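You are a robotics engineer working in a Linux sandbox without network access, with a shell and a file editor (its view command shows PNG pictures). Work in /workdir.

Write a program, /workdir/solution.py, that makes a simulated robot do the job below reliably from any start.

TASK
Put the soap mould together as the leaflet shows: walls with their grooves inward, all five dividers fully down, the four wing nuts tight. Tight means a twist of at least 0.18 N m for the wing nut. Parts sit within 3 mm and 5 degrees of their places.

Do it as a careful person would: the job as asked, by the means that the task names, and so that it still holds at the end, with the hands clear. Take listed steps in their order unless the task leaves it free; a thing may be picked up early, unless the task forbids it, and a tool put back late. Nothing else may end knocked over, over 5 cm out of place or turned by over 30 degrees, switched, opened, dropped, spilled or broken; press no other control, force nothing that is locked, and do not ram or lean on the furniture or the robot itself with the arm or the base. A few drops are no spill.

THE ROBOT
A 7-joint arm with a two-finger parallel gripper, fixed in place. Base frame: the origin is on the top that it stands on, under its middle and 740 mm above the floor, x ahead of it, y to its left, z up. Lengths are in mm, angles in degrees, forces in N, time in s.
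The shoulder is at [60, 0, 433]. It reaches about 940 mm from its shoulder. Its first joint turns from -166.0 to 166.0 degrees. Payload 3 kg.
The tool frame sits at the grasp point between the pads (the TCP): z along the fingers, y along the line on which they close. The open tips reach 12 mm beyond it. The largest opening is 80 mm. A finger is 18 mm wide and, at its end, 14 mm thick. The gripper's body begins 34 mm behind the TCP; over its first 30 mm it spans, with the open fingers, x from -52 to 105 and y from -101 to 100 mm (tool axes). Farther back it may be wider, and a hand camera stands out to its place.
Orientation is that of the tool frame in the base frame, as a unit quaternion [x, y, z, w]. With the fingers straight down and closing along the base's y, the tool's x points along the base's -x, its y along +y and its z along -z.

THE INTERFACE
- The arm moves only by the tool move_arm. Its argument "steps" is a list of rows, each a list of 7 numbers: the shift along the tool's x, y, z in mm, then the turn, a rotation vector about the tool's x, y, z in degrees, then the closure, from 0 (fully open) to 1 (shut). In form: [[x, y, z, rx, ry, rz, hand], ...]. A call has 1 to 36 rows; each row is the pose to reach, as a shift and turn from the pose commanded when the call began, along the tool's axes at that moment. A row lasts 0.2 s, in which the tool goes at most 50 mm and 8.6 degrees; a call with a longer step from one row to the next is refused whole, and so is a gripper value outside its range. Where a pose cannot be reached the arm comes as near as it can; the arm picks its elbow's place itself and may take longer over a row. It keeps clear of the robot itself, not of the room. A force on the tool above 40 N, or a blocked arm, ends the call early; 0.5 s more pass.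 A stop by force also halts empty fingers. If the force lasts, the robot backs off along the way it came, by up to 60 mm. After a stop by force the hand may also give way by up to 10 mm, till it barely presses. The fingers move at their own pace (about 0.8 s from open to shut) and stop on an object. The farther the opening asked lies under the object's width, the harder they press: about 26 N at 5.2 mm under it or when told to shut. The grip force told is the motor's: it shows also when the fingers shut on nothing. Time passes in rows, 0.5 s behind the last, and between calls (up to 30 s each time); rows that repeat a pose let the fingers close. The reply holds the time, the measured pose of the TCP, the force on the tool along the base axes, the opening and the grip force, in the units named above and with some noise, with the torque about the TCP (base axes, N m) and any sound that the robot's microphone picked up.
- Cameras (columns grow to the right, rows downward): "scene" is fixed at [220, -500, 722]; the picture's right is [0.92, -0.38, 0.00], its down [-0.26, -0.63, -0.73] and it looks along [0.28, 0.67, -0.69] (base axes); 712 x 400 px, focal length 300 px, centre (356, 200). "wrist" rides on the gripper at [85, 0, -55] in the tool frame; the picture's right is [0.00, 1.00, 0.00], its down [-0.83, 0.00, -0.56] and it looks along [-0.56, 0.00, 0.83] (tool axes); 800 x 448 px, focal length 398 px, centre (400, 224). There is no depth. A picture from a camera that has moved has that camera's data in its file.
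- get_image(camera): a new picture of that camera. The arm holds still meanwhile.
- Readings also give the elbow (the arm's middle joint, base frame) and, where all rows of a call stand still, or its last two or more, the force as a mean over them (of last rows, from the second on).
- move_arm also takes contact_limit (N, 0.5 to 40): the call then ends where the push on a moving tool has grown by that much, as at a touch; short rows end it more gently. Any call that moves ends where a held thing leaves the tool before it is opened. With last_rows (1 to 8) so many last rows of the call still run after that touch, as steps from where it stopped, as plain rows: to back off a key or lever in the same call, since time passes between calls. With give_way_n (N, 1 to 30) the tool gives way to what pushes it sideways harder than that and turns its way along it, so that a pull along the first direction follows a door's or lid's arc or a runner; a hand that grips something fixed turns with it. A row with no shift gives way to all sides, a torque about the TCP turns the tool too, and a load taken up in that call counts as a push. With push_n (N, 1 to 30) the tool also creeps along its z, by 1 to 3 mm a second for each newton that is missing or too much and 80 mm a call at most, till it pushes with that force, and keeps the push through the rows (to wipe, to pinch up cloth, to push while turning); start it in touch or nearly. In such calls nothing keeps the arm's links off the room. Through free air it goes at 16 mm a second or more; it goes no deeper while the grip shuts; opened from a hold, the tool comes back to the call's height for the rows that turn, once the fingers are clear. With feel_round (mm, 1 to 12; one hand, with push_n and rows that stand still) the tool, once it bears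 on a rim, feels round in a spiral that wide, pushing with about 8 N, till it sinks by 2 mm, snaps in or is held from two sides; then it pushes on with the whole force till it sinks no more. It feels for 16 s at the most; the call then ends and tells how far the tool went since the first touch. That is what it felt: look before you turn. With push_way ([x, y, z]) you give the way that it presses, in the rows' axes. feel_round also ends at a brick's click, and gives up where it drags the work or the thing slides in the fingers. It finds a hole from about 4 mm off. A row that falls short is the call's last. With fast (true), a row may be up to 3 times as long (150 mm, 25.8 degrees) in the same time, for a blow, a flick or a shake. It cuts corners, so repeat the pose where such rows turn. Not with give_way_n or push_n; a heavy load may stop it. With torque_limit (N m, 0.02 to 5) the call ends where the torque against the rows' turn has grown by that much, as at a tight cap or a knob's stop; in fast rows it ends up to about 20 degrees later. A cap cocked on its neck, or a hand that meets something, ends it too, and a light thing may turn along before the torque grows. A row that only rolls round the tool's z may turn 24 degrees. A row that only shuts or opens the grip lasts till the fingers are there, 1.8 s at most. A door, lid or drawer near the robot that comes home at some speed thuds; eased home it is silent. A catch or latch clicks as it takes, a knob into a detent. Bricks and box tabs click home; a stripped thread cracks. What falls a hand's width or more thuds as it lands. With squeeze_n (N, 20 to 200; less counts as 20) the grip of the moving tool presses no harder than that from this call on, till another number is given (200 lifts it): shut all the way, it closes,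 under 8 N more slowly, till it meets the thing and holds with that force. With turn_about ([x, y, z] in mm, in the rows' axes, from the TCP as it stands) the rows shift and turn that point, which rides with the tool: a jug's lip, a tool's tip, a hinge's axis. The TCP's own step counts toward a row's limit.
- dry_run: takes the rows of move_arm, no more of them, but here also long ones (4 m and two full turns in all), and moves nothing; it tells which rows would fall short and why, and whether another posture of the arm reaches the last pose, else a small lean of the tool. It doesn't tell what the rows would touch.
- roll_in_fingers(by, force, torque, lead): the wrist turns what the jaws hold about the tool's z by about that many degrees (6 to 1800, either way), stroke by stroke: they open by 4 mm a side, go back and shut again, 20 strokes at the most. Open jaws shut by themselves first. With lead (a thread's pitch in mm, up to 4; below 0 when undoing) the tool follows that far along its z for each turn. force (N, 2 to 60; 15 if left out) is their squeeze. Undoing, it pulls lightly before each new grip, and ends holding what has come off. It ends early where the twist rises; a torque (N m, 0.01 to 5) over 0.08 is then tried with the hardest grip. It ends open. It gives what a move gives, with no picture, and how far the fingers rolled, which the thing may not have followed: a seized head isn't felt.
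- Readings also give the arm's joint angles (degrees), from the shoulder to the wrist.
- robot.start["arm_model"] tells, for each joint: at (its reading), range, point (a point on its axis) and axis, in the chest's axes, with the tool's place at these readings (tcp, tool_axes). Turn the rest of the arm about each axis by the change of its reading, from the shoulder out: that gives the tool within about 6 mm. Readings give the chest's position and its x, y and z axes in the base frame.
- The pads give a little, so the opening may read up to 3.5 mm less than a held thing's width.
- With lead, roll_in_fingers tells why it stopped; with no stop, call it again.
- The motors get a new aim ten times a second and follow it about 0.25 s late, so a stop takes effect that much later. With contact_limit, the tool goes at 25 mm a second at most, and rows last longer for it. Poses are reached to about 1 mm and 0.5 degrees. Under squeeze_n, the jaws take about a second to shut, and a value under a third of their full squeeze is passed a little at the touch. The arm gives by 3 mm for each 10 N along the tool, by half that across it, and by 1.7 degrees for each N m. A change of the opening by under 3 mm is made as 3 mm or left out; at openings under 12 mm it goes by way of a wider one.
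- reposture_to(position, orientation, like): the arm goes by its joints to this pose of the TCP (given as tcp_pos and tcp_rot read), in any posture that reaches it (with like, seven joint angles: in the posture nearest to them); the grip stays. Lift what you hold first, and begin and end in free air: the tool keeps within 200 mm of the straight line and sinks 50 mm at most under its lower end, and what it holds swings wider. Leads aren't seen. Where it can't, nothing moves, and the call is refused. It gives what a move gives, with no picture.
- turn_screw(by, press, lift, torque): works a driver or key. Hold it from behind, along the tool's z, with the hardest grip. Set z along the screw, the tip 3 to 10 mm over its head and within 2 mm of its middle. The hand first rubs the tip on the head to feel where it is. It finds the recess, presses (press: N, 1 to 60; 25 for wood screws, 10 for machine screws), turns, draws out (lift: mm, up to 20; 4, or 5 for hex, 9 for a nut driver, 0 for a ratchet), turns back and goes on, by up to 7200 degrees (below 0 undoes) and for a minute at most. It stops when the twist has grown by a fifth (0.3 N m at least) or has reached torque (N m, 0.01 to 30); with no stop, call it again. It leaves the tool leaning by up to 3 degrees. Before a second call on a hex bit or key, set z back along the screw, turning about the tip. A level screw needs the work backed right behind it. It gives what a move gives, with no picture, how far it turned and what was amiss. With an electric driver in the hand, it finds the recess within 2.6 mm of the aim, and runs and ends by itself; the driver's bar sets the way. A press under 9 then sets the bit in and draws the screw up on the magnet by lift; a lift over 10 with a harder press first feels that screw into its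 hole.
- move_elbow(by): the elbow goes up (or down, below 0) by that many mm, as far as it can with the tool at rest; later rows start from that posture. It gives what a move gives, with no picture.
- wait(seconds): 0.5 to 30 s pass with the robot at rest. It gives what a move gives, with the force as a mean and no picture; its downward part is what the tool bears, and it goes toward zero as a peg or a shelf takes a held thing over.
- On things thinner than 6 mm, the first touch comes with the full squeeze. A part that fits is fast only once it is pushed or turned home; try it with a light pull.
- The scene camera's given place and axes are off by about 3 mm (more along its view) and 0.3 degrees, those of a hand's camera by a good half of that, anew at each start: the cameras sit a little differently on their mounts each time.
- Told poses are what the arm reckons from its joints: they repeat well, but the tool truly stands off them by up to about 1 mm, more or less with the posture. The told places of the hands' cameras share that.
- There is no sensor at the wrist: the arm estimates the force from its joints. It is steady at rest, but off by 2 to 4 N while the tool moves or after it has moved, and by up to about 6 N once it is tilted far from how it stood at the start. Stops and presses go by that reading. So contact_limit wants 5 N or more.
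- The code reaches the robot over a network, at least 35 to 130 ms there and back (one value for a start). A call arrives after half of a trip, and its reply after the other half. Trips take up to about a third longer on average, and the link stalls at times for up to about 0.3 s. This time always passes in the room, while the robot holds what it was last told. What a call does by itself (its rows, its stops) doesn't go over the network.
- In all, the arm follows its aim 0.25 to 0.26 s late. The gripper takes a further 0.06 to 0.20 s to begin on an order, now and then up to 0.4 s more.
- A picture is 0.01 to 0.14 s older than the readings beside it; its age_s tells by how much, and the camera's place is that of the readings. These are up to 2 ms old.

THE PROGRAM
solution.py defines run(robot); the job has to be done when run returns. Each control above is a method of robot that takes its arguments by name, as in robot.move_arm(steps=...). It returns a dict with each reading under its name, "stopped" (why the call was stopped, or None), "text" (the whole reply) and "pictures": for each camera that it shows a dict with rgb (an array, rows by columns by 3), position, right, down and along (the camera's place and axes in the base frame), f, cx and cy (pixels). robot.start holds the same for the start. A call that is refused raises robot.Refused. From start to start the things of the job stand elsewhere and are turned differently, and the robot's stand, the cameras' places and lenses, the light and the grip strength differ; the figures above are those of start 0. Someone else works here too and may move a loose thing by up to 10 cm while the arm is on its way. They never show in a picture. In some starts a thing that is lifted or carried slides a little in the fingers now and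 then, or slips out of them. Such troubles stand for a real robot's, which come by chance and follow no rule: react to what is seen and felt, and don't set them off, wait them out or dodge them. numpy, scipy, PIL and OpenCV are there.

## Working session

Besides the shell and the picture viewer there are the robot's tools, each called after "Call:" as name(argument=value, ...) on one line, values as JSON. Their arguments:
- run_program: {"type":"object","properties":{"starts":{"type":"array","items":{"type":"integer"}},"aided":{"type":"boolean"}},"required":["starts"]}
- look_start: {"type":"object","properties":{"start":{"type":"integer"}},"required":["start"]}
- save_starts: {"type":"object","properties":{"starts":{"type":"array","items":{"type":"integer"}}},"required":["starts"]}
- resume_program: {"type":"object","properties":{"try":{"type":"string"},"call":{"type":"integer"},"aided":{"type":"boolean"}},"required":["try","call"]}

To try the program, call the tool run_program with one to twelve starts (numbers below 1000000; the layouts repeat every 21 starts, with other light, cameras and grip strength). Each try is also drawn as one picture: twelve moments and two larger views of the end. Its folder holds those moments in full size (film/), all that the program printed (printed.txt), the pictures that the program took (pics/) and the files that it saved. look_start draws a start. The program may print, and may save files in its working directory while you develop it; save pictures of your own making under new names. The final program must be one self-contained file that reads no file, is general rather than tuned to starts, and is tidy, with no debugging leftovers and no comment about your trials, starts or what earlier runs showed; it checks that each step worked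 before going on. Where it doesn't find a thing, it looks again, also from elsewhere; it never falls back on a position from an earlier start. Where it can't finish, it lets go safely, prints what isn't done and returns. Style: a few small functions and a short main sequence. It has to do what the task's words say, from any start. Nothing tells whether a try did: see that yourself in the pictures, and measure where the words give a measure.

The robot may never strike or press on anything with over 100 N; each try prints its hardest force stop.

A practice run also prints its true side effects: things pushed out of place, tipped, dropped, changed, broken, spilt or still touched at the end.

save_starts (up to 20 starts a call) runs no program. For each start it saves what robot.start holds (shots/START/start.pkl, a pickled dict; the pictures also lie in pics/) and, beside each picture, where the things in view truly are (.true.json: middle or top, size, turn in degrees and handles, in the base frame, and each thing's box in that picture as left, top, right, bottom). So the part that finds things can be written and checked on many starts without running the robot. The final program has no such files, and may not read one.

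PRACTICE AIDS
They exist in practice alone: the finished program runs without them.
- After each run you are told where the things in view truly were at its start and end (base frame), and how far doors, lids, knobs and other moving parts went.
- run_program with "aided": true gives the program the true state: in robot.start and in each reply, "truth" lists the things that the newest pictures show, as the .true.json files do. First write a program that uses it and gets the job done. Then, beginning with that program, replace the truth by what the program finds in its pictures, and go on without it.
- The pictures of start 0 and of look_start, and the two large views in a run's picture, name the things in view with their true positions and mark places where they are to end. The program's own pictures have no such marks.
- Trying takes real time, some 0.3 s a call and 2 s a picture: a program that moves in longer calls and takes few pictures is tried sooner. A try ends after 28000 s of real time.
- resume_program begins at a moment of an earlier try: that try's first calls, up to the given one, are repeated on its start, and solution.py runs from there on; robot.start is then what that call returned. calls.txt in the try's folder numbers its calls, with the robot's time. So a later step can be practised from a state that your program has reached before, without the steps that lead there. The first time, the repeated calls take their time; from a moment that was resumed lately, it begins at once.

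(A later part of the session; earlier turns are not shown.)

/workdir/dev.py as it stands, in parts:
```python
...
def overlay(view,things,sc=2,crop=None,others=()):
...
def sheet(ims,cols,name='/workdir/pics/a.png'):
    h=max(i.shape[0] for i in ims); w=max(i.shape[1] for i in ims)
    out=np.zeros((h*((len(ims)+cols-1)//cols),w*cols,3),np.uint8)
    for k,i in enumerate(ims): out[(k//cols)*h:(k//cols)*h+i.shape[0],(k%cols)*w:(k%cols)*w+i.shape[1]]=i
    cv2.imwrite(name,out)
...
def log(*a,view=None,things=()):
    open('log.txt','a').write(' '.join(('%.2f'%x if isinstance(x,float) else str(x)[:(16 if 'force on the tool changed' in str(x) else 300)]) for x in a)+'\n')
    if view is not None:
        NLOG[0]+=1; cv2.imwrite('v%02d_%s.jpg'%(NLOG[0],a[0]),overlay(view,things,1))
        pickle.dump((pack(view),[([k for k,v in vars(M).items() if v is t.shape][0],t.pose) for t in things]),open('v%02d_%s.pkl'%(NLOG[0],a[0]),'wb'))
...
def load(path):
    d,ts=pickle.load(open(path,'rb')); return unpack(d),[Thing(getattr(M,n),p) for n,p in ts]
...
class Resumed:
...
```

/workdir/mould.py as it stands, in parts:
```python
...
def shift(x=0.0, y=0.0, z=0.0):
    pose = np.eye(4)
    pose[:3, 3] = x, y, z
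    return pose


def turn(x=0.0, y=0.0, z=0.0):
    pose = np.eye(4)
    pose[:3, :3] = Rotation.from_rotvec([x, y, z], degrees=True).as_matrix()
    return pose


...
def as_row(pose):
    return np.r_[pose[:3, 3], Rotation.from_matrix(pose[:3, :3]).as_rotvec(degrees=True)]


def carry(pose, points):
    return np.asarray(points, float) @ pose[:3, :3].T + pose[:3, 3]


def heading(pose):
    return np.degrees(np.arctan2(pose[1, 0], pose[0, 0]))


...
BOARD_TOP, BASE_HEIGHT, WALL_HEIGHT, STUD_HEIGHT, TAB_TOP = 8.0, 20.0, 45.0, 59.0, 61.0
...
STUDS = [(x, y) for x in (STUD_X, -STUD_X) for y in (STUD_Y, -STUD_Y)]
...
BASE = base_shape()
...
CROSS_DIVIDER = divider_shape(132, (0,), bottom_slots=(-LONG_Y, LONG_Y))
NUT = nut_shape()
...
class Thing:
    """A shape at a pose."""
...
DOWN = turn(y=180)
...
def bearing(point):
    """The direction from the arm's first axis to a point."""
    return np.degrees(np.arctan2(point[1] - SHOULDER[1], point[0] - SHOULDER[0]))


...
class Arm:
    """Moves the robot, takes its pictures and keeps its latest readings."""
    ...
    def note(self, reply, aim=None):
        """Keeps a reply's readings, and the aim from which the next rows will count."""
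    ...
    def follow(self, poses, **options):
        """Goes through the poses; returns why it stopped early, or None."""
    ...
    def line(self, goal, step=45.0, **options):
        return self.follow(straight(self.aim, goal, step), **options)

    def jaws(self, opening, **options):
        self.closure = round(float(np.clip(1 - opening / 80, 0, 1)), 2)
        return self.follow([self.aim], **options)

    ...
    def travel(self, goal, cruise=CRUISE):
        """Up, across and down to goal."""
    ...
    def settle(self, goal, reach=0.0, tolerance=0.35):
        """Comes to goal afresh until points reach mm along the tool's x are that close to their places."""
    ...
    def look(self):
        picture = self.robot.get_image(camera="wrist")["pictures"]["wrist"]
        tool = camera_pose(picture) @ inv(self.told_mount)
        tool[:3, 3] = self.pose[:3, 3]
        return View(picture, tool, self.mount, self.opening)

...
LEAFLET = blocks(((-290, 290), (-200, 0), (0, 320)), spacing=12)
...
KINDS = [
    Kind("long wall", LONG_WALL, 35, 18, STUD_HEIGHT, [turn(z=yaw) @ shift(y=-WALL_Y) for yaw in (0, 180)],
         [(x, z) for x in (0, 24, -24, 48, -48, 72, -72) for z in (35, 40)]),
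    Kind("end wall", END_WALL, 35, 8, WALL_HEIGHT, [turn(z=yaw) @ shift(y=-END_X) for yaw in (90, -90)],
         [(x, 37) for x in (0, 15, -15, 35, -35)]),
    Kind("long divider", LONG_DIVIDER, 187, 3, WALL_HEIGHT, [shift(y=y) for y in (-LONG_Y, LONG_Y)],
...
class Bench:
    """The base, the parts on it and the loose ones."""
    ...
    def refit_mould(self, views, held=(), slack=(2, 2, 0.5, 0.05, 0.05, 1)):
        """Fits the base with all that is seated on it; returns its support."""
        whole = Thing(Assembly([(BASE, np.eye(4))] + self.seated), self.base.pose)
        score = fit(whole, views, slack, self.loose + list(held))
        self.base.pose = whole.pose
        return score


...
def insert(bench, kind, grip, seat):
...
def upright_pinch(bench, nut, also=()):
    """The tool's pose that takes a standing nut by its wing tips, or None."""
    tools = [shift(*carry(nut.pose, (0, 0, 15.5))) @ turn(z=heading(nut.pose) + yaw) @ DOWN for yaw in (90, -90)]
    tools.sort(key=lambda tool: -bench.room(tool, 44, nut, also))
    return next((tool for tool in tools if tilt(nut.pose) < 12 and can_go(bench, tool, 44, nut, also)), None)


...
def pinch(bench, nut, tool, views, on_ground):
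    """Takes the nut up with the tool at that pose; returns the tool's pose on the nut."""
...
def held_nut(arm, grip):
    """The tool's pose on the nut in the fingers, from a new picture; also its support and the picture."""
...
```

View /workdir/runs/026_start11/film.png

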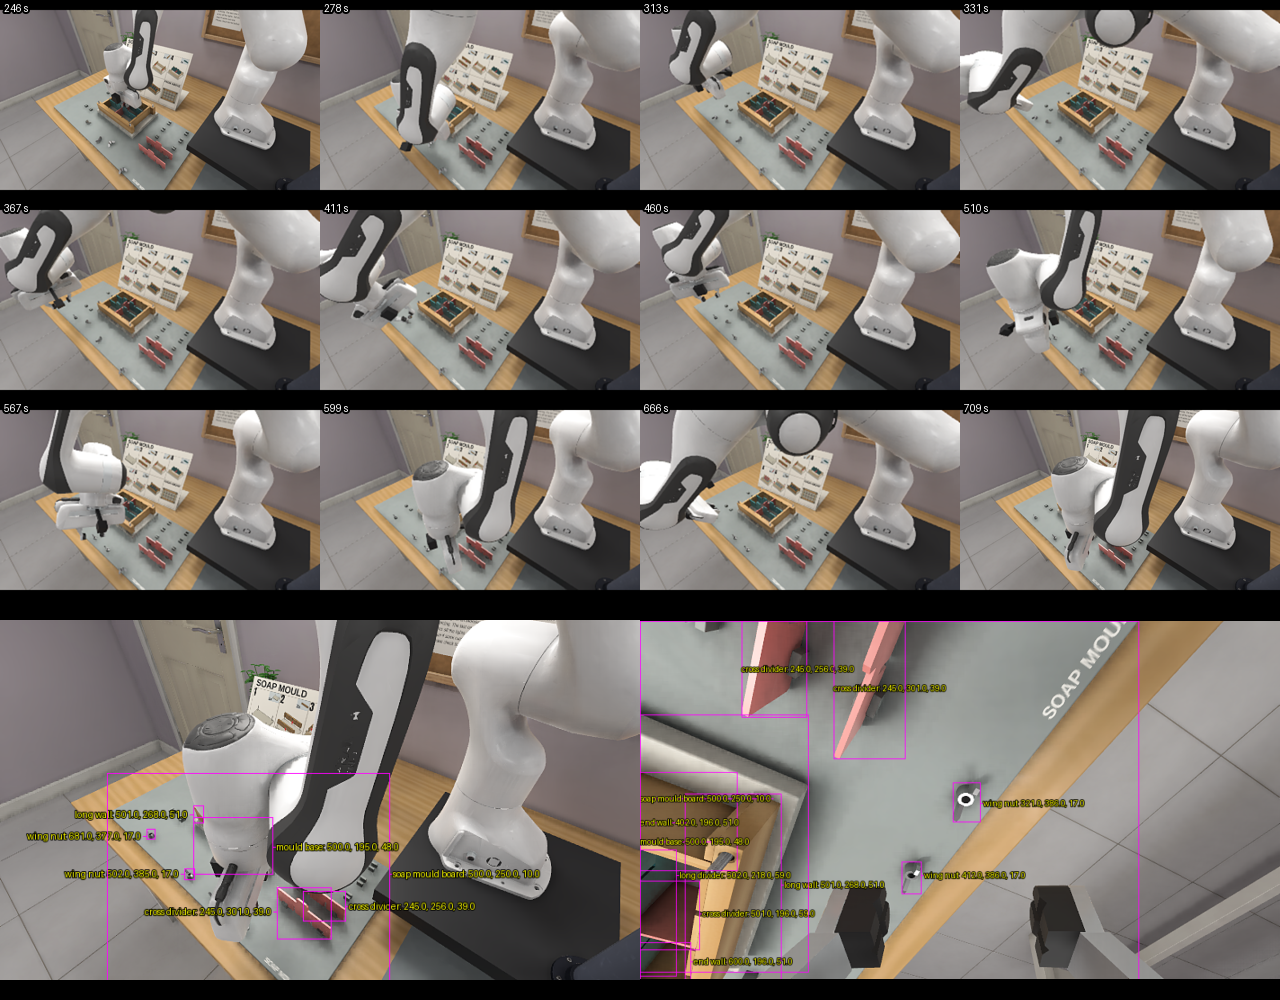

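```bash
cd /workdir; tail -2 runs/026_start11/calls.txt; cp runs/026_start11/nuts.pkl nuts11.pkl; cat > solution.py <<'E'
import sys; sys.path.insert(0,'/workdir')
from dev import *
def setup(robot):
    a=Arm(Resumed(robot,11)); b=Bench(a); a.told_mount,a.mount,B=pickle.load(open('/workdir/cal11.pkl','rb'))
    b.base=Thing(BASE,B); b.board=b.base.pose@shift(z=-20); b.seated=[(k.shape,s) for k in KINDS for s in k.seats][:7]
    b.leaflet=[Thing(LEAFLET,b.board@shift(0,-148,-8)@turn(x=29.5))]
    b.loose=[Thing(NUT,p) for p in pickle.load(open('/workdir/nuts11.pkl','rb'))]+[Thing(CROSS_DIVIDER,shift(245,y,8)) for y in (256,301)]
    return a,b
def run(robot):
    a,b=setup(robot); nut=b.loose[1]
    tool=upright_pinch(b,nut)
    grip=pinch(b,nut,tool,[],False)
    log('grip',as_row(grip))
    stud=shift(*STUDS[0],STUD_HEIGHT)
    top=b.base.pose@stud
    yaw=bearing(top[:3,3])+195
    place=shift(*top[:3,3])@turn(z=yaw)@DOWN@shift(z=-15.5)
    a.travel(shift(z=8)@place)
    seen,score,view=held_nut(a,grip)
    held=Thing(NUT,view.tool@inv(seen)); old=b.base.pose
    score=b.refit_mould([view],[held])
    log('mould',score,as_row(inv(old)@b.base.pose),a.joints,view=view,things=b.mould+[held])
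    top=b.base.pose@stud
    off=carry(view.tool,inv(seen)[:3,3])-view.tool[:3,3]
    log('off',off,as_row(inv(seen)))
    place=shift(*top[:3,3]-off)@turn(z=yaw)@DOWN
    log('settle',a.settle(shift(z=3)@place,0,0.25),as_row(inv(place)@a.pose),a.force)
    s=a.line(shift(z=-5)@place,step=1,contact_limit=5); log('down',s,as_row(inv(place)@a.pose),a.force,a.reply['text'][-200:])
    v=a.look(); log('on',view=v,things=[Thing(NUT,v.tool@inv(seen))])
    for k in range(5):
        r=robot.move_arm(steps=[[0,0,0,0,0,20*(i+1),1] for i in range(3)],push_n=4,torque_limit=0.3); a.note(r)
        log('turn',r['stopped'],(inv(place)@a.pose)[:3,3],a.joints[6],a.force,r['torque'],r['opening'])
    print(r['text'])
    v=a.look(); log('on',view=v,things=[Thing(NUT,v.tool@inv(seen))])
E
```

```text
383 708.8 s move_arm
384 708.9 s get_image
```

Call:
resume_program(try="026_start11", call=384)

```text
start 11: the program ran to its end; ended at 739 s after 22 calls; force stops 0; side effects: mould nut1 is still touched; picture: runs/027_start11/film.png
truly, at the start (base frame, mm): long wall middle [825.0, 225.0, 31.0], turned -90.0 degrees; end wall middle [245.0, 163.0, 31.0], turned -180.0 degrees; long wall middle [770.0, 225.0, 31.0], turned -90.0 degrees; end wall middle [245.0, 115.0, 31.0], turned -180.0 degrees; long divider middle [718.0, 225.0, 39.0], turned -90.0 degrees; long divider middle [673.0, 225.0, 39.0], turned -90.0 degrees; cross divider middle [245.0, 211.0, 39.0], turned 180.0 degrees; cross divider middle [245.0, 256.0, 39.0], turned -180.0 degrees; cross divider middle [245.0, 301.0, 39.0], turned -180.0 degrees; wing nut middle [422.0, 358.0, 14.0], turned -96.0 degrees; wing nut middle [479.0, 379.0, 14.0], turned 109.0 degrees; wing nut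 middle [608.0, 354.0, 13.0], turned 1.0 degrees; wing nut middle [298.0, 402.0, 13.0], turned -123.0 degrees; soap mould board middle [500.0, 250.0, 10.0], turned -180.0 degrees; mould base middle [500.0, 195.0, 48.0], turned 180.0 degrees; leaflet middle [542.0, -54.0, 133.0], turned -174.0 degrees
truly, at the end (base frame, mm): long wall middle [501.0, 268.0, 51.0], turned -180.0 degrees; end wall middle [600.0, 196.0, 51.0], turned 90.0 degrees; long wall middle [501.0, 124.0, 51.0], turned 0.0 degrees; end wall middle [402.0, 196.0, 51.0], turned -90.0 degrees; long divider middle [502.0, 218.0, 59.0], turned 0.0 degrees; long divider middle [501.0, 175.0, 59.0], turned 0.0 degrees; cross divider middle [501.0, 196.0, 59.0], turned 90.0 degrees; cross divider middle [245.0, 256.0, 39.0], turned -180.0 degrees; cross divider middle [245.0, 301.0, 39.0], turned -180.0 degrees; wing nut middle [681.0, 377.0, 17.0], turned 176.0 degrees; wing nut middle [612.0, 269.0, 87.0], turned -169.0 degrees; wing nut middle [412.0, 386.0, 17.0], turned 2.0 degrees; wing nut middle [321.0, 386.0, 17.0], turned 0.0 degrees; soap mould board middle [500.0, 250.0, 10.0], turned -180.0 degrees; mould base middle [500.0, 195.0, 48.0], turned -180.0 degrees; leaflet middle [542.0, -54.0, 133.0], turned -174.0 degrees
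time: 739.0
tcp_pos: [612.1, 269.2, 94.2]
tcp_rot: [0.637, 0.771, 0.0, 0.0]
ft_force: [0.4, -1.8, 4.7]
torque: [0.0, 0.11, 0.06]
opening: 30.4
grip_force: 40.3
joint angles: [62.6, 53.5, -36.9, 105.8, 50.5, 38.7, 74.2]
elbow: [239.2, 237.0, 568.1]
joints allow a turn about the tool's z of: [50.0, -350.0]
chest position: [-0.2, -0.0, 433.2]
chest axes: [[1.0, 0.0001, 0.0001], [-0.0001, 1.0, 0.0], [-0.0001, 0.0, 1.0]]
```

```bash
cd /workdir; cat runs/027_start11/log.txt | sed 's/np.float64//g'; cat > show.py <<'E'
from dev import *
d=sys.argv[1]; fs=sorted(glob.glob(f'runs/{d}*/v*.pkl')); sel=[int(x) for x in sys.argv[4:]] or range(1,len(fs)+1)
ims=[]
for k in sel:
    v,ts=load(fs[k-1]); im=overlay(v,ts[-1:],int(sys.argv[2]),int(sys.argv[3]) or None,others=ts[:-1]); cv2.putText(im,os.path.basename(fs[k-1])[:-4],(5,15),0,.5,(0,255,255),1); ims.append(im)
sheet(ims,min(len(ims),max(1,1600//ims[0].shape[1])))
E
python show.py 027 2 500 2 3 4 5
```

```text
again 0.63 [-0.38 -0.36  0.37 -0.31  0.28 -0.56]
pinched 30.40
grip [   0.33   -0.2    15.43  127.56 -126.9     0.22]
held nut [0.61 0.61 0.34 0.24 0.34] [-0.11 -0.35  0.2   0.44 -0.49 -0.33]
mould 0.45 [-0.18 -0.82 -0.49 -0.04 -0.08  0.09] [  17.1   42.     8.6  109.7  -12.2   29.  -186.8]
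off [  0.42  -0.27 -15.23] [   0.11    0.44   15.23 -127.46  126.06   -0.16]
settle 0 [ 0.07  0.26 -2.32  0.11  0.04 -0.12] [-1.1  0.   0.7]
down None [-0.28  0.21  4.38  0.11  0.04 -0.12] [-1.  -0.3  1.4]  28.1, -187.0]
elbow: [321.9, 92.1, 605.1]
joints allow a turn about the tool's z of: [350.0, -50.0]
chest position: [-0.2, -0.0, 433.2]
chest axes: [[1.0, 0.0, 0.0], [0.0, 1.0, 0.0], [0.0, 0.0, 1.0]]
on
turn None [-0.19  0.56  6.78] -136.20 [ 0.3 -1.1  4.2] [-0.03, 0.31, 0.23] 30.40
turn None [-0.75  0.6   6.88] -85.80 [ 0.2 -3.9  3.4] [0.15, 0.15, 0.09] 30.40
turn None [-0.93  0.04  7.08] -34.20 [-3.5 -2.6  2.9] [-0.04, -0.13, 0.15] 30.40
turn None [-0.61 -0.33  7.18] 19.00 [-3.9 -3.4  5.7] [-0.12, -0.03, 0.12] 30.40
turn None [-0.23 -0.01  7.18] 74.20 [ 0.4 -1.8  4.7] [0.0, 0.11, 0.06] 30.40
on
```

View /workdir/pics/a.png

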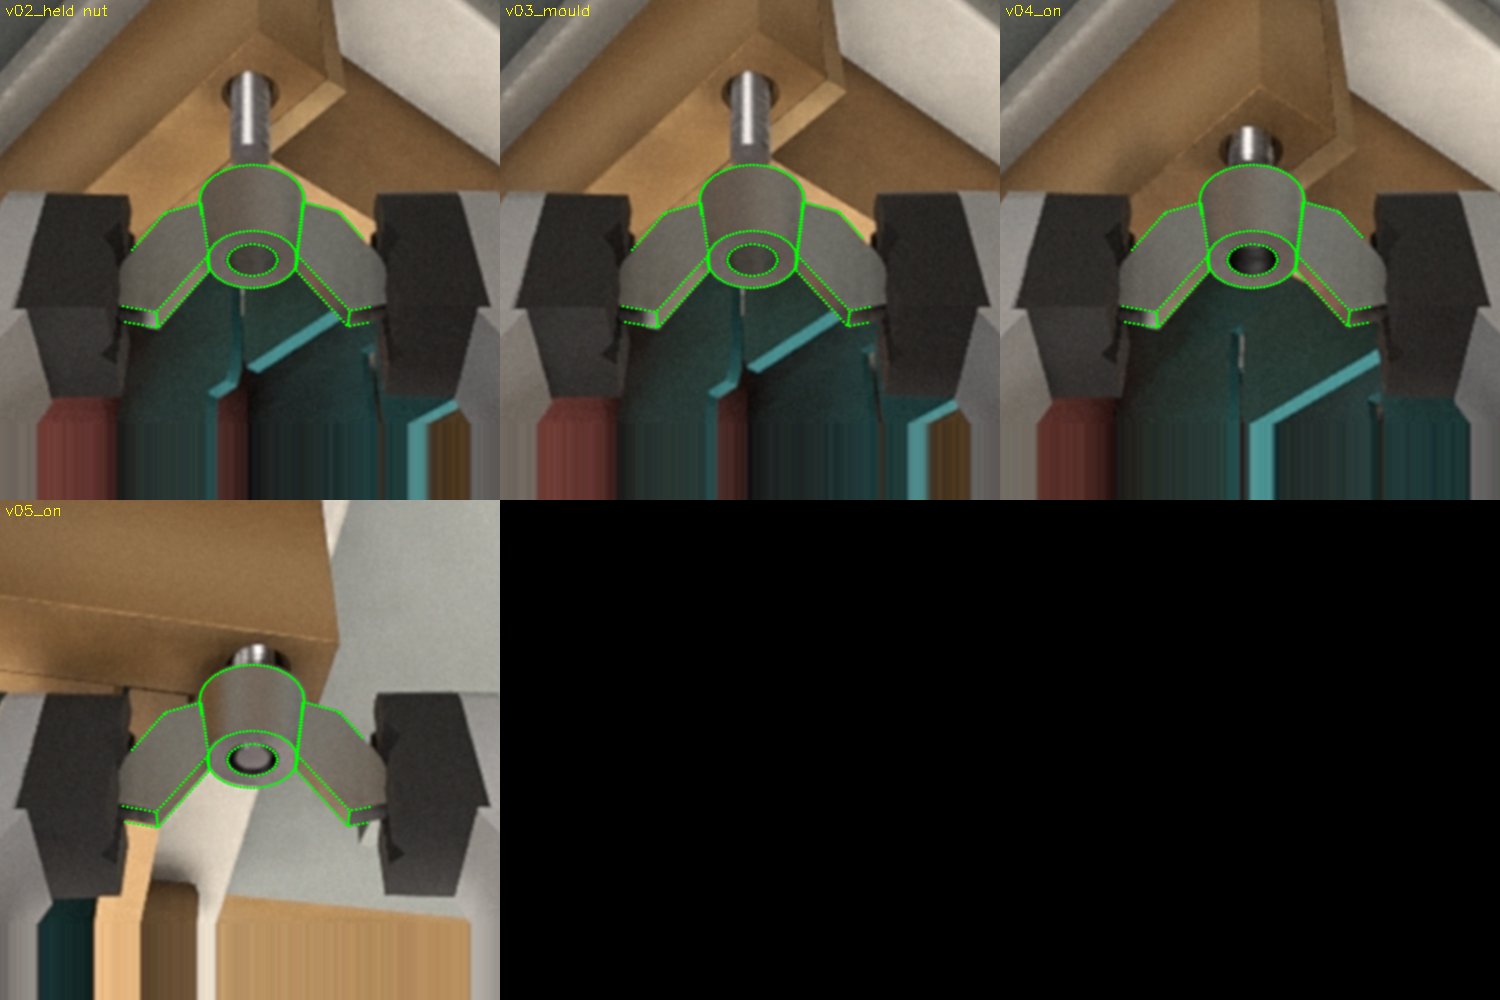

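```bash
cd /workdir; tail -1 runs/027_start11/calls.txt; python - <<'E'
s=open('/workdir/solution.py').read()
s=s[:s.index('def run')]+'''def run(robot):
    a,b=setup(robot); a.closure=1.0
    log(robot.start.get('truth'))
    axis=shift(*a.pose[:3,3])@turn(z=heading(a.pose@inv(DOWN)))@DOWN
    def at(angle,z): return shift(z=z)@axis@turn(z=angle)
    a.jaws(42); a.follow([at(-20*k,0) for k in range(1,10)]); a.note(robot.move_elbow(by=200),a.aim)
    log('back',a.joints,(inv(axis)@a.pose)[:3,3])
    z=0
    for k in range(20):
        a.jaws(0); t0=a.reply['torque'][2]; o=a.opening
        s=a.follow([at(-180+10*i,z-i/36) for i in range(1,19)],torque_limit=0.2); z-=.5
        log('stroke',k,s,o,a.opening,as_row(inv(at(0,0))@a.pose),a.joints[6],a.force,t0,a.reply['torque'][2])
        if s: print(a.reply['text']); break
        a.jaws(42); t1=a.reply['torque'][2]; a.follow([at(-20*k,z) for k in range(1,10)])
        log('   opened',t1)
    here=a.pose
    for k in range(25):
        a.follow([a.aim@turn(z=2)]*3)
        log('step',k,as_row(inv(here)@a.pose),a.opening,a.force,a.reply['torque'],a.reply.get('sound'))
        if k%6==5: v=a.look(); log('on',view=v,things=[Thing(NUT,v.tool@shift(z=15.2)@turn(z=90)@turn(x=180))])
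    print(a.reply['text'])
    a.jaws(42); log('opened',a.reply['torque']); a.line(shift(z=60)@a.pose); r=robot.get_image(camera='wrist'); log([t for t in r['truth'] if t['name']=='wing nut'] if isinstance(r['truth'],list) else r['truth'])
'''
open('/workdir/solution.py','w').write(s)
E
```

```text
406 739.2 s get_image
```

Call:
resume_program(try="027_start11", call=406, aided=true)

```text
start 11: the program ran to its end; ended at 781 s after 38 calls; force stops 0; side effects: none; picture: runs/028_start11/film.png
truly, at the start (base frame, mm): long wall middle [825.0, 225.0, 31.0], turned -90.0 degrees; end wall middle [245.0, 163.0, 31.0], turned -180.0 degrees; long wall middle [770.0, 225.0, 31.0], turned -90.0 degrees; end wall middle [245.0, 115.0, 31.0], turned -180.0 degrees; long divider middle [718.0, 225.0, 39.0], turned -90.0 degrees; long divider middle [673.0, 225.0, 39.0], turned -90.0 degrees; cross divider middle [245.0, 211.0, 39.0], turned 180.0 degrees; cross divider middle [245.0, 256.0, 39.0], turned -180.0 degrees; cross divider middle [245.0, 301.0, 39.0], turned -180.0 degrees; wing nut middle [422.0, 358.0, 14.0], turned -96.0 degrees; wing nut middle [479.0, 379.0, 14.0], turned 109.0 degrees; wing nut middle [608.0, 354.0, 13.0], turned 1.0 degrees; wing nut middle [298.0, 402.0, 13.0], turned -123.0 degrees; soap mould board middle [500.0, 250.0, 10.0], turned -180.0 degrees; mould base middle [500.0, 195.0, 48.0], turned 180.0 degrees; leaflet middle [542.0, -54.0, 133.0], turned -174.0 degrees
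truly, at the end (base frame, mm): long wall middle [501.0, 268.0, 51.0], turned 180.0 degrees; end wall middle [600.0, 196.0, 51.0], turned 90.0 degrees; long wall middle [501.0, 124.0, 51.0], turned 0.0 degrees; end wall middle [402.0, 196.0, 51.0], turned -90.0 degrees; long divider middle [502.0, 218.0, 59.0], turned 0.0 degrees; long divider middle [502.0, 175.0, 59.0], turned 0.0 degrees; cross divider middle [501.0, 196.0, 59.0], turned 90.0 degrees; cross divider middle [245.0, 256.0, 39.0], turned -180.0 degrees; cross divider middle [245.0, 301.0, 39.0], turned -180.0 degrees; wing nut middle [681.0, 377.0, 17.0], turned 176.0 degrees; wing nut middle [612.0, 269.0, 86.0], turned 116.0 degrees; wing nut middle [412.0, 386.0, 17.0], turned 2.0 degrees; wing nut middle [321.0, 386.0, 17.0], turned 0.0 degrees; soap mould board middle [500.0, 250.0, 10.0], turned -180.0 degrees; mould base middle [500.0, 195.0, 48.0], turned 180.0 degrees; leaflet middle [542.0, -54.0, 133.0], turned -174.0 degrees
time: 746.9
tcp_pos: [611.9, 268.8, 93.3]
tcp_rot: [-0.613, 0.79, 0.001, -0.001]
ft_force: [-1.1, -0.1, 1.1]
torque: [-0.07, -0.03, 0.1]
opening: 30.4
grip_force: 39.9
joint angles: [37.7, 44.6, -11.1, 108.8, 16.6, 28.3, -60.6]
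elbow: [291.1, 158.1, 601.1]
joints allow a turn about the tool's z of: [200.0, -190.0]
chest position: [-0.2, -0.0, 433.2]
chest axes: [[1.0, 0.0, 0.0], [0.0, 1.0, 0.0], [0.0, 0.0, 1.0]]
stopped in row 3: the torque grew by the amount asked; the commanded pose is now the measured one
time: 778.5
tcp_pos: [611.9, 268.8, 93.2]
tcp_rot: [-0.223, 0.975, 0.001, 0.0]
ft_force: [-1.4, 0.3, 0.5]
mean force: [-1.42, 0.36, 0.6]
torque: [0.0, -0.04, -0.15]
opening: 30.4
grip_force: 40.0
joint angles: [47.0, 46.6, -20.2, 107.9, 29.6, 30.7, -19.0]
elbow: [274.1, 187.0, 594.0]
joints allow a turn about the tool's z of: [150.0, -240.0]
chest position: [-0.2, -0.0, 433.2]
chest axes: [[1.0, 0.0, 0.0], [0.0, 1.0, 0.0], [0.0, 0.0, 1.0]]
```

```bash
cd /workdir; cat runs/028_start11/log.txt | sed 's/np.float64//g' | cut -c1-220
```

```text
[{'name': 'long wall', 'centre': [501.0, 268.0, 51.0], 'size': [244.0, 18.0, 45.0], 'yaw': -180.0, 'tilt': 0, 'foot_top_z': [28.0, 73.0]}, {'name': 'end wall', 'centre': [600.0, 196.0, 51.0], 'size': [132.0, 8.0, 45.0], 
back [ 33.5  44.1  -7.1 108.9  10.6  27.7 -82. ] [-0.57  0.3   0.9 ]
stroke 0 stopped in row 3: the torque grew by the amount asked; the commanded pose is now the measured one 30.40 30.40 [  -0.57   -0.21    1.     -0.02    0.22 -154.75] -60.60 [-1.1 -0.1  1.1] -0.04 0.10
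step 0 [ 0.    0.    0.    0.07 -0.09  1.88] 30.40 [-1.  -0.4  1.4] [0.09, 0.05, 0.0] None
step 1 [ 0.    0.    0.   -0.   -0.01  3.6 ] 30.40 [-0.9  0.   2.1] [0.19, -0.06, 0.14] None
step 2 [ 0.    0.    0.    0.07 -0.1   5.98] 30.40 [-1.   0.6  1.4] [-0.08, -0.15, 0.08] None
step 3 [ 0.    0.    0.   -0.   -0.01  7.79] 30.40 [-1.4  0.9  1.2] [-0.05, 0.02, -0.05] None
step 4 [ 0.    0.    0.   -0.   -0.01  9.61] 30.40 [-1.1  0.   1.5] [0.11, -0.11, 0.11] None
step 5 [ 0.    0.    0.   -0.   -0.02 11.86] 30.40 [-1.2  0.4  1.3] [0.0, -0.04, -0.06] None
on
step 6 [ 0.    0.    0.    0.07 -0.11 13.61] 30.40 [-1.7  0.1  1.9] [-0.13, -0.28, 0.17] None
step 7 [ 0.    0.    0.    0.07 -0.11 15.87] 30.40 [-2.   0.4  1.2] [-0.19, -0.01, 0.03] None
step 8 [ 0.    0.    0.    0.07 -0.12 17.82] 30.40 [-1.2  0.7  0.8] [-0.13, -0.05, 0.06] None
step 9 [-0.   -0.    0.1  -0.01 -0.03 19.82] 30.40 [-1.3  0.   0.1] [0.03, -0.13, 0.07] None
step 10 [-0.   -0.    0.1   0.06 -0.12 21.62] 30.40 [-1.  -0.3  0.8] [0.07, -0.03, 0.16] None
step 11 [-0.   -0.    0.1   0.06 -0.12 23.92] 30.40 [-0.5 -0.3  1.1] [-0.02, 0.02, 0.0] None
on
step 12 [-0.   -0.    0.1  -0.01 -0.04 25.72] 30.40 [-0.5  0.3  0.3] [0.04, 0.04, 0.18] None
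step 13 [-0.   -0.    0.1   0.06 -0.13 27.72] 30.40 [-0.6  0.8  1.6] [0.04, 0.16, 0.08] None
step 14 [-0.   -0.    0.1   0.06 -0.13 29.72] 30.40 [-0.1  0.4  0.7] [0.01, 0.18, 0.04] None
step 15 [-0.   -0.    0.1   0.06 -0.14 32.04] 30.40 [-0.3  0.2  0.5] [-0.1, 0.05, 0.16] None
step 16 [-0.   -0.    0.1   0.06 -0.14 33.78] 30.40 [-1.3  1.   0.3] [0.03, 0.01, 0.0] None
step 17 [-0.   -0.    0.1   0.06 -0.14 35.89] 30.40 [-1.4  0.9  0.7] [-0.04, -0.13, 0.03] None
on
step 18 [-0.   -0.    0.1   0.06 -0.14 37.7 ] 30.40 [-2.2  0.9  0.6] [0.01, -0.19, 0.13] None
step 19 [-0.   -0.    0.1   0.05 -0.15 39.87] 30.40 [-3.   0.3  1.3] [-0.08, -0.17, 0.06] None
step 20 [-0.   -0.    0.1   0.05 -0.15 41.65] 30.40 [-2.  -0.2  0.7] [0.14, -0.04, 0.04] None
step 21 [-0.   -0.    0.1   0.05 -0.15 43.93] 30.40 [-1.5  0.4  0.4] [0.08, -0.11, -0.06] None
step 22 [-0.   -0.    0.1   0.05 -0.16 45.96] 30.40 [-1.3  0.4  0.4] [-0.16, 0.05, 0.13] None
step 23 [-0.   -0.    0.1   0.05 -0.16 47.6 ] 30.40 [-1.5  0.7  0.9] [0.05, 0.02, -0.12] None
on
step 24 [-0.   -0.    0.1   0.05 -0.16 49.85] 30.40 [-1.4  0.3  0.5] [0.0, -0.04, -0.15] None
opened [0.02, -0.04, -0.16]
[{'name': 'wing nut', 'centre': [681.0, 377.0, 17.0], 'size': [32.0, 14.0, 17.0], 'yaw': 176.0, 'tilt': 0, 'foot_top_z': [8.0, 25.0]}, {'name': 'wing nut', 'centre': [612.0, 269.0, 86.0], 'size': [32.0, 14.0, 17.0], 'yaw
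```

```bash
cd /workdir; python - <<'E'
s=open('/workdir/solution.py').read()
s=s[:s.index('def run')]+'''def run(robot):
    a,b=setup(robot); a.closure=1.0
    axis=shift(*a.pose[:3,3])@turn(z=heading(a.pose@inv(DOWN)))@DOWN
    def at(angle,z): return shift(z=z)@axis@turn(z=angle)
    def tq(n=8):
        t=[robot.wait(seconds=.5)['torque'][2] for _ in range(n)]; return '%.2f+-%.2f'%(np.mean(t),np.std(t))
    a.jaws(42); a.follow([at(-20*k,0) for k in range(1,10)]); a.note(robot.move_elbow(by=200),a.aim)
    log('back',tq(),robot.wait(seconds=5)['text'])
    z=0
    for k in range(20):
        a.jaws(0); t0=a.reply['torque'][2]; o=a.opening
        s=a.follow([at(-180+10*i,z-i/36) for i in range(1,19)],torque_limit=0.35); z-=.5
        log('stroke',k,s,o,a.opening,as_row(inv(at(0,0))@a.pose),a.joints[6],a.force,t0,a.reply['torque'][2],tq() if k%4==0 or s else '')
        if s: break
        a.jaws(42); a.follow([at(-20*k,z) for k in range(1,10)])
    here=a.pose
    for k in range(12):
        a.follow([a.aim@turn(z=3)]*3)
        log('step',k,as_row(inv(here)@a.pose),a.opening,a.force,tq(6),[l for l in a.reply['text'].split('\\n') if 'sound' in l or 'heard' in l],list(a.reply) if k==0 else '')
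        if k%3==2:
            v=a.look(); n=Thing(NUT,v.tool@shift(z=15.2)@turn(z=90)@turn(x=180)); p=n.pose; sc=fit(n,[v],(2,2,2,2,2,10),reaches=(12,8,6,4,3,2,2)); log('on',sc,as_row(inv(p)@n.pose),view=v,things=[n])
    a.jaws(42); log('opened',tq()); a.line(shift(z=60)@a.pose); r=robot.get_image(camera='wrist'); print([t for t in r['truth'] if t['name'] in('wing nut','mould base') and t['centre'][2]>40])
'''
open('/workdir/solution.py','w').write(s)
E
```

```text
(no output)
```

Call:
resume_program(try="027_start11", call=406, aided=true)

```text
start 11: the program ran to its end; ended at 985 s after 170 calls; force stops 0; side effects: none; picture: runs/029_start11/film.png
truly, at the start (base frame, mm): long wall middle [825.0, 225.0, 31.0], turned -90.0 degrees; end wall middle [245.0, 163.0, 31.0], turned -180.0 degrees; long wall middle [770.0, 225.0, 31.0], turned -90.0 degrees; end wall middle [245.0, 115.0, 31.0], turned -180.0 degrees; long divider middle [718.0, 225.0, 39.0], turned -90.0 degrees; long divider middle [673.0, 225.0, 39.0], turned -90.0 degrees; cross divider middle [245.0, 211.0, 39.0], turned 180.0 degrees; cross divider middle [245.0, 256.0, 39.0], turned -180.0 degrees; cross divider middle [245.0, 301.0, 39.0], turned -180.0 degrees; wing nut middle [422.0, 358.0, 14.0], turned -96.0 degrees; wing nut middle [479.0, 379.0, 14.0], turned 109.0 degrees; wing nut middle [608.0, 354.0, 13.0], turned 1.0 degrees; wing nut middle [298.0, 402.0, 13.0], turned -123.0 degrees; soap mould board middle [500.0, 250.0, 10.0], turned -180.0 degrees; mould base middle [500.0, 195.0, 48.0], turned 180.0 degrees; leaflet middle [542.0, -54.0, 133.0], turned -174.0 degrees
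truly, at the end (base frame, mm): long wall middle [501.0, 268.0, 51.0], turned -180.0 degrees; end wall middle [600.0, 197.0, 51.0], turned 90.0 degrees; long wall middle [501.0, 124.0, 51.0], turned 0.0 degrees; end wall middle [402.0, 197.0, 51.0], turned -90.0 degrees; long divider middle [501.0, 218.0, 59.0], turned 0.0 degrees; long divider middle [501.0, 175.0, 59.0], turned 0.0 degrees; cross divider middle [501.0, 196.0, 59.0], turned 90.0 degrees; cross divider middle [245.0, 256.0, 39.0], turned -180.0 degrees; cross divider middle [245.0, 301.0, 39.0], turned -180.0 degrees; wing nut middle [681.0, 377.0, 17.0], turned 176.0 degrees; wing nut middle [612.0, 270.0, 82.0], turned 10.0 degrees; wing nut middle [412.0, 386.0, 17.0], turned 2.0 degrees; wing nut middle [321.0, 386.0, 17.0], turned 0.0 degrees; soap mould board middle [500.0, 250.0, 10.0], turned -180.0 degrees; mould base middle [500.0, 195.0, 48.0], turned -180.0 degrees; leaflet middle [542.0, -54.0, 133.0], turned -174.0 degrees
[{'name': 'wing nut', 'centre': [612.0, 270.0, 82.0], 'size': [32.0, 14.0, 17.0], 'yaw': 10.0, 'tilt': 0, 'foot_top_z': [74.0, 91.0]}, {'name': 'mould base', 'centre': [500.0, 195.0, 48.0], 'size': [262.0, 182.0, 79.0], 'yaw': -180.0, 'tilt': 0, 'foot_top_z': [8.0, 87.0]}]
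```

```bash
cd /workdir; cat runs/029_start11/log.txt | sed 's/np.float64//g' | cut -c1-320
```

```text
back -0.04+-0.00 time: 758.5
tcp_pos: [612.1, 269.5, 93.8]
tcp_rot: [0.771, -0.637, -0.001, -0.001]
ft_force: [-0.5, 0.3, 0.1]
mean force: [-0.46, 0.34, 0.1]
torque: [-0.06, -0.02, -0.03]
opening: 42.6
grip_force: 0.0
joint angles: [33.7, 44.0, -7.3, 109.0, 11.2, 27.7, -82.3]
elbow: [296.9, 146.0, 603.0]
chest posit
stroke 0 None 30.40 30.40 [-0.92  0.03  1.1  -0.15 -0.18 -0.16] 73.70 [ 1.7 -2.2  0.5] -0.04 0.01 -0.01+-0.00
stroke 1 None 30.40 30.40 [-0.98 -0.19  1.1  -0.09  0.07  0.48] 74.20 [ 0.3 -2.6  0.2] 0.03 0.24 
stroke 2 None 30.40 30.40 [-0.47 -0.19  1.6  -0.07 -0.09  0.32] 73.80 [ 0.5 -0.6  1.8] 0.20 0.03 
stroke 3 None 30.40 30.40 [-0.69 -0.13  2.   -0.09  0.07  0.32] 73.60 [-0.9  0.2  0.7] 0.05 0.04 
stroke 4 None 30.40 30.40 [-1.   -0.09  2.8  -0.15 -0.18  0.25] 73.90 [ 0.2 -2.   0.9] -0.10 0.07 0.05+-0.01
stroke 5 None 30.40 30.40 [-0.63  0.08  2.8   0.    0.    0.16] 73.10 [-0.7 -1.2  1. ] 0.09 -0.05 
stroke 6 None 30.40 30.40 [-0.67 -0.23  3.2  -0.16 -0.02  0.16] 73.20 [ 2.  -2.6  2.4] -0.17 0.09 
stroke 7 None 30.40 30.40 [-0.67 -0.23  3.9  -0.25  0.06  0.32] 73.10 [ 2.8 -1.9  1. ] 0.25 0.11 
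stroke 8 stopped in row 15: the torque grew by the amount asked; the commanded pose is now the measured one 30.40 30.40 [ -0.15   0.28   5.1   -0.18   0.15 -38.27] 37.80 [-1.6  1.1  1.3] -0.13 0.11 0.10+-0.01
step 0 [-0.07 -0.08 -0.   -0.   -0.01  3.09] 30.40 [-1.   0.8  1.6] 0.05+-0.00 [] ['stopped', 'text', 'time', 'tcp_pos', 'tcp_rot', 'ft_force', 'mean force', 'torque', 'opening', 'grip_force', 'joint angles', 'elbow', "joints allow a turn about the tool's z of", 'chest position', 'chest axes', 'truth', 'pictures']
step 1 [ 0.01 -0.14 -0.   -0.   -0.01  6.17] 30.40 [-1.2  0.9  1. ] -0.04+-0.00 [] 
step 2 [ 0.01 -0.14 -0.   -0.01 -0.02  8.94] 30.40 [-1.3  0.6  0.7] 0.13+-0.00 [] 
on 0.59 [ 0.51  1.25  0.52 -0.53  0.26 -3.31]
step 3 [ 0.01 -0.14 -0.   -0.01 -0.02 12.12] 30.40 [-2.   0.6  1.4] 0.12+-0.01 [] 
step 4 [-0.06 -0.22 -0.   -0.01 -0.03 15.09] 30.40 [-1.5  0.8  0.5] 0.06+-0.00 [] 
step 5 [ 0.02 -0.28 -0.   -0.02 -0.03 17.96] 30.40 [-1.7  0.5  0.4] 0.03+-0.00 [] 
on 0.61 [ 0.51  1.21  0.51 -0.74  0.17 -3.16]
step 6 [ 0.02 -0.28 -0.   -0.02 -0.04 20.89] 30.40 [-0.4  0.9  0.5] 0.19+-0.00 [] 
step 7 [ 0.02 -0.28 -0.   -0.02 -0.04 24.14] 30.40 [-0.4  1.4  0.5] -0.09+-0.00 [] 
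step 8 [ 0.02 -0.28 -0.   -0.03 -0.05 27.29] 30.40 [-1.2  1.3  0.5] 0.15+-0.01 [] 
on 0.61 [ 0.5   1.26  0.57 -0.86  0.15 -3.16]
step 9 [ 0.03 -0.42  0.1  -0.03 -0.05 30.18] 30.40 [-0.7  0.9  0.5] -0.05+-0.00 [] 
step 10 [ 0.03 -0.42  0.1  -0.03 -0.06 33.13] 30.40 [-1.8  1.1  0.6] -0.04+-0.01 [] 
step 11 [ 0.03 -0.42  0.1  -0.04 -0.06 36.07] 30.40 [-1.9 -0.6  1. ] -0.04+-0.00 [] 
on 0.59 [ 0.52  1.31  0.6  -0.84 -0.01 -2.92]
opened -0.04+-0.01
```

```bash
cd /workdir; tail -14 runs/029_start11/calls.txt | head -5; python - <<'E'
s=open('/workdir/solution.py').read()
s=s[:s.index('def run')]+'''def run(robot):
    a,b=setup(robot); a.closure=1.0
    axis=shift(*a.pose[:3,3])@turn(z=heading(a.pose@inv(DOWN)))@DOWN
    def at(angle,z): return shift(z=z)@axis@turn(z=angle)
    def twist_():
        t=a.reply['torque'][2]; p=a.pose; a.jaws(42); d=as_row(inv(p)@a.pose)[5]; return t-a.reply['torque'][2],d
    z=0; ang=0; log(twist_())
    for k in range(4):
        a.follow([at(-20*k,z) for k in range(1,10)])
        a.jaws(0)
        s=a.follow([at(-180+5*i,z-i/72) for i in range(1,37)][:20],torque_limit=0.5) or a.follow([at(-180+5*i,z-i/72) for i in range(1,37)][20:],torque_limit=0.5); z-=.5
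        log('stroke',k,s,a.opening,as_row(inv(at(0,0))@a.pose),a.joints[6],a.force,a.reply['torque'][2])
        v=a.look(); n=Thing(NUT,v.tool@shift(z=15.2)@turn(z=90)@turn(x=180)); p=n.pose; sc=fit(n,[v],(2,2,2,2,2,10),reaches=(12,8,6,4,3,2,2)); log('on',sc,as_row(inv(p)@n.pose),view=v,things=[n])
        log('twist',twist_())
        if s: break
    for k in range(10):
        a.jaws(0); a.follow([a.aim@turn(z=4)]*2)
        log('step',k,as_row(inv(at(0,0))@a.pose),a.opening,a.force,a.reply['torque'][2],[l for l in a.reply['text'].split('\\n') if 'sound' in l or 'heard' in l])
        v=a.look(); n=Thing(NUT,v.tool@shift(z=15.2)@turn(z=90)@turn(x=180)); p=n.pose; sc=fit(n,[v],(2,2,2,2,2,10),reaches=(12,8,6,4,3,2,2)); log('on',sc,as_row(inv(p)@n.pose),view=v,things=[n])
        log('twist',twist_(),[(t['centre'],t['yaw']) for t in a.reply['truth'] if t['name'] in('wing nut','mould base') and t['centre'][2]>40])
    a.line(shift(z=60)@a.pose)
'''
open('/workdir/solution.py','w').write(s)
E
```

```text
563 972.3 s wait
564 973.5 s wait
565 973.6 s get_image
566 974.7 s move_arm
567 975.8 s wait
```

Call:
resume_program(try="029_start11", call=565, aided=true)

```text
start 11: the program ran to its end; ended at 1052 s after 60 calls; force stops 0; side effects: none; picture: runs/030_start11/film.png
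truly, at the start (base frame, mm): long wall middle [825.0, 225.0, 31.0], turned -90.0 degrees; end wall middle [245.0, 163.0, 31.0], turned -180.0 degrees; long wall middle [770.0, 225.0, 31.0], turned -90.0 degrees; end wall middle [245.0, 115.0, 31.0], turned -180.0 degrees; long divider middle [718.0, 225.0, 39.0], turned -90.0 degrees; long divider middle [673.0, 225.0, 39.0], turned -90.0 degrees; cross divider middle [245.0, 211.0, 39.0], turned 180.0 degrees; cross divider middle [245.0, 256.0, 39.0], turned -180.0 degrees; cross divider middle [245.0, 301.0, 39.0], turned -180.0 degrees; wing nut middle [422.0, 358.0, 14.0], turned -96.0 degrees; wing nut middle [479.0, 379.0, 14.0], turned 109.0 degrees; wing nut middle [608.0, 354.0, 13.0], turned 1.0 degrees; wing nut middle [298.0, 402.0, 13.0], turned -123.0 degrees; soap mould board middle [500.0, 250.0, 10.0], turned -180.0 degrees; mould base middle [500.0, 195.0, 48.0], turned 180.0 degrees; leaflet middle [542.0, -54.0, 133.0], turned -174.0 degrees
truly, at the end (base frame, mm): long wall middle [500.0, 268.0, 51.0], turned -180.0 degrees; end wall middle [600.0, 197.0, 51.0], turned 90.0 degrees; long wall middle [501.0, 124.0, 51.0], turned 0.0 degrees; end wall middle [402.0, 197.0, 51.0], turned -90.0 degrees; long divider middle [501.0, 218.0, 59.0], turned 0.0 degrees; long divider middle [501.0, 175.0, 59.0], turned 0.0 degrees; cross divider middle [501.0, 197.0, 59.0], turned 90.0 degrees; cross divider middle [245.0, 256.0, 39.0], turned 180.0 degrees; cross divider middle [245.0, 301.0, 39.0], turned 180.0 degrees; wing nut middle [681.0, 377.0, 17.0], turned 176.0 degrees; wing nut middle [612.0, 270.0, 81.0], turned 58.0 degrees; wing nut middle [412.0, 386.0, 17.0], turned 2.0 degrees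; wing nut middle [321.0, 386.0, 17.0], turned 0.0 degrees; soap mould board middle [500.0, 250.0, 10.0], turned 180.0 degrees; mould base middle [500.0, 196.0, 48.0], turned -180.0 degrees; leaflet middle [542.0, -54.0, 133.0], turned -174.0 degrees
```

```bash
cd /workdir; cat runs/030_start11/log.txt | sed 's/np.float64//g' | cut -c1-320
```

```text
(-0.010000000000000002, (-3.448021368008157e-17))
stroke 0 None 30.40 [ 0.51  0.02  0.1  -0.11  0.23  0.16] 70.80 [-3.7  1.4  1.4] 0.02
on 0.55 [ 0.54  0.19  0.14 -0.58 -0.01 -3.43]
twist (-0.05, (-0.0008024156067952009))
stroke 1 None 10.60 [-0.85 -0.3  -0.8   0.16  0.02  0.25] 71.30 [ 0.  -1.3  5.2] -0.05
on 0.26 [  0.46   6.41   3.77   6.17   1.88 -11.85]
twist (0.06999999999999999, (1.4316889583725983e-15))
stroke 2 stopped in row 8: the torque grew by the amount asked; the commanded pose is now the measured one 11.80 [   0.47   -0.71    1.     -0.43    0.92 -144.49] -56.10 [-1.7 -1.7  1.1] 0.04
on 0.31 [-0.76 -0.75 -0.2   3.06  4.19 -2.83]
twist (-0.019999999999999997, (-0.1590231496743635))
step 0 [   0.55   -0.59    1.1    -0.35    1.24 -141.19] 11.80 [-0.4  0.3  0.5] 0.25 []
on 0.35 [-0.67 -2.38 -1.35  2.69  4.61  2.44]
twist (0.07999999999999999, (0.508072417592013)) [([612.0, 270.0, 81.0], 90.0), ([500.0, 196.0, 48.0], -180.0)]
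step 1 [   0.67   -0.67    1.2    -0.44    1.1  -137.18] 11.80 [-0.5  0.   0.9] 0.37 []
on 0.37 [-0.59 -2.23 -1.28  3.15  4.52  2.05]
twist (0.41, (0.5125699374690595)) [([612.0, 270.0, 81.0], 87.0), ([500.0, 196.0, 48.0], -180.0)]
step 2 [   0.77   -0.64    1.3    -0.14    1.22 -133.38] 11.80 [-1.2  0.3  1.2] 0.64 []
on 0.38 [-0.58 -2.19 -1.2   3.15  5.02  1.38]
twist (0.64, (1.0213100540395061)) [([612.0, 270.0, 81.0], 83.0), ([500.0, 196.0, 48.0], -180.0)]
step 3 [   0.77   -0.64    1.3    -0.72    0.94 -129.64] 12.20 [-1.3  0.7  1.1] 0.55 []
on 0.41 [-0.66 -2.66 -1.6   2.8   5.95 -7.78]
twist (0.55, (1.1280186690609624)) [([612.0, 270.0, 81.0], 80.0), ([500.0, 196.0, 48.0], -180.0)]
step 4 [   0.96   -0.6     1.5    -0.29    0.77 -125.7 ] 12.20 [-0.8 -1.2  2.1] 0.64 []
on 0.28 [ -1.35  -2.04  -1.31   3.04   7.48 -16.48]
twist (0.7, (1.1273768105995576)) [([611.0, 270.0, 81.0], 77.0), ([500.0, 196.0, 48.0], -180.0)]
step 5 [   1.09   -0.26    0.7    -0.46    0.54 -121.59] 11.80 [-1.5 -0.2  3.2] 0.56 []
on 0.36 [ 0.33  0.97  0.79  1.39  2.49 -6.29]
twist (0.51, (1.0852213013431835)) [([611.0, 270.0, 81.0], 72.0), ([500.0, 196.0, 48.0], -180.0)]
step 6 [   0.62   -0.88    1.2    -0.58    0.81 -117.78] 12.20 [-0.6 -1.2  0.6] 0.78 []
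on 0.36 [-0.75 -2.49 -1.98  4.11  4.86  2.79]
twist (0.71, (1.1260366774877397)) [([612.0, 270.0, 81.0], 69.0), ([500.0, 196.0, 48.0], -180.0)]
step 7 [   0.81   -0.84    1.3    -0.38    0.83 -113.9 ] 12.20 [-1.4 -0.4  1.4] 0.65 []
on 0.44 [-0.33 -1.74 -1.03  2.65  5.61 -2.65]
twist (0.63, (1.2317550842232314)) [([612.0, 270.0, 81.0], 65.0), ([500.0, 196.0, 48.0], -180.0)]
step 8 [   1.18   -0.65    1.4    -0.46    0.71 -110.03] 12.20 [-1.9 -0.4  2. ] 0.74 []
on 0.44 [-0.57 -1.76 -1.14  3.32  6.17 -4.2 ]
twist (0.52, (1.7811916730648034)) [([612.0, 270.0, 81.0], 62.0), ([500.0, 196.0, 48.0], -180.0)]
step 9 [   1.16   -0.55    1.5     0.02    0.66 -105.89] 12.50 [-1.3 -0.6  1. ] 0.81 []
on 0.41 [-0.41 -1.47 -0.9   2.82  4.99 -4.06]
twist (0.74, (1.4172790991587938)) [([612.0, 270.0, 81.0], 58.0), ([500.0, 196.0, 48.0], -180.0)]
```

```bash
cd /workdir; python - <<'E'
s=open('/workdir/solution.py').read()
s=s[:s.index('def run')]+'''def run(robot):
    a,b=setup(robot); a.closure=1.0
    top=b.base.pose@shift(*STUDS[0],WALL_HEIGHT+15.5)
    axis=shift(*a.pose[:2,3],top[2,3])@turn(z=heading(a.pose@inv(DOWN)))@DOWN
    def at(angle): return axis@turn(z=angle)
    def spin(a0,a1,step,**o): return a.follow([at(x) for x in np.linspace(a0,a1,int(abs(a1-a0)/step)+2)[1:]],**o)
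    def now(): return as_row(inv(at(-100))@a.pose)[5]-100
    a.jaws(42); a.line(at(0)); spin(0,-80,22); ang=-80
    for k in range(40):
        a.jaws(15.5)
        s=spin(ang,-20,10,torque_limit=0.3); ang=now()
        log('stroke',k,bool(s),ang,a.opening,a.reply['grip_force'],a.joints[6],a.force,a.reply['torque'][2])
        if a.reply['grip_force']>3 or a.reply['torque'][2]>.35: break
        if not s: a.jaws(42); spin(-20,-220,22); ang=-220
    for k in range(20):
        a.follow([a.aim@turn(z=3)]*2)
        log('step',k,now(),a.opening,a.reply['grip_force'],a.force,a.reply['torque'][2],[l for l in a.reply['text'].split('\\n')[15:]],[(t['centre'],t['yaw']) for t in a.reply.get('truth',[]) if t['name'] in('wing nut','mould base') and t['centre'][2]>40])
    v=a.look(); log('on',view=v,things=b.mould)
    a.jaws(42); a.line(shift(z=60)@a.pose)
'''
open('/workdir/solution.py','w').write(s)
E
```

```text
(no output)
```

Call:
resume_program(try="027_start11", call=406, aided=true)

```text
start 11: the program ran to its end; ended at 778 s after 33 calls; force stops 0; side effects: none; picture: runs/031_start11/film.png
truly, at the start (base frame, mm): long wall middle [825.0, 225.0, 31.0], turned -90.0 degrees; end wall middle [245.0, 163.0, 31.0], turned -180.0 degrees; long wall middle [770.0, 225.0, 31.0], turned -90.0 degrees; end wall middle [245.0, 115.0, 31.0], turned -180.0 degrees; long divider middle [718.0, 225.0, 39.0], turned -90.0 degrees; long divider middle [673.0, 225.0, 39.0], turned -90.0 degrees; cross divider middle [245.0, 211.0, 39.0], turned 180.0 degrees; cross divider middle [245.0, 256.0, 39.0], turned -180.0 degrees; cross divider middle [245.0, 301.0, 39.0], turned -180.0 degrees; wing nut middle [422.0, 358.0, 14.0], turned -96.0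 degrees; wing nut middle [479.0, 379.0, 14.0], turned 109.0 degrees; wing nut middle [608.0, 354.0, 13.0], turned 1.0 degrees; wing nut middle [298.0, 402.0, 13.0], turned -123.0 degrees; soap mould board middle [500.0, 250.0, 10.0], turned -180.0 degrees; mould base middle [500.0, 195.0, 48.0], turned 180.0 degrees; leaflet middle [542.0, -54.0, 133.0], turned -174.0 degrees
truly, at the end (base frame, mm): long wall middle [501.0, 268.0, 51.0], turned -180.0 degrees; end wall middle [600.0, 196.0, 51.0], turned 90.0 degrees; long wall middle [501.0, 124.0, 51.0], turned 0.0 degrees; end wall middle [402.0, 196.0, 51.0], turned -90.0 degrees; long divider middle [502.0, 218.0, 59.0], turned 0.0 degrees; long divider middle [501.0, 175.0, 59.0], turned 0.0 degrees; cross divider middle [501.0, 196.0, 59.0], turned 90.0 degrees; cross divider middle [245.0, 256.0, 39.0], turned -180.0 degrees; cross divider middle [245.0, 301.0, 39.0], turned -180.0 degrees; wing nut middle [681.0, 377.0, 17.0], turned 176.0 degrees; wing nut middle [612.0, 269.0, 86.0], turned 21.0 degrees; wing nut middle [412.0, 386.0, 17.0], turned 2.0 degrees; wing nut middle [321.0, 386.0, 17.0], turned 0.0 degrees; soap mould board middle [500.0, 250.0, 10.0], turned -180.0 degrees; mould base middle [500.0, 195.0, 48.0], turned -180.0 degrees; leaflet middle [542.0, -54.0, 133.0], turned -174.0 degrees
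```

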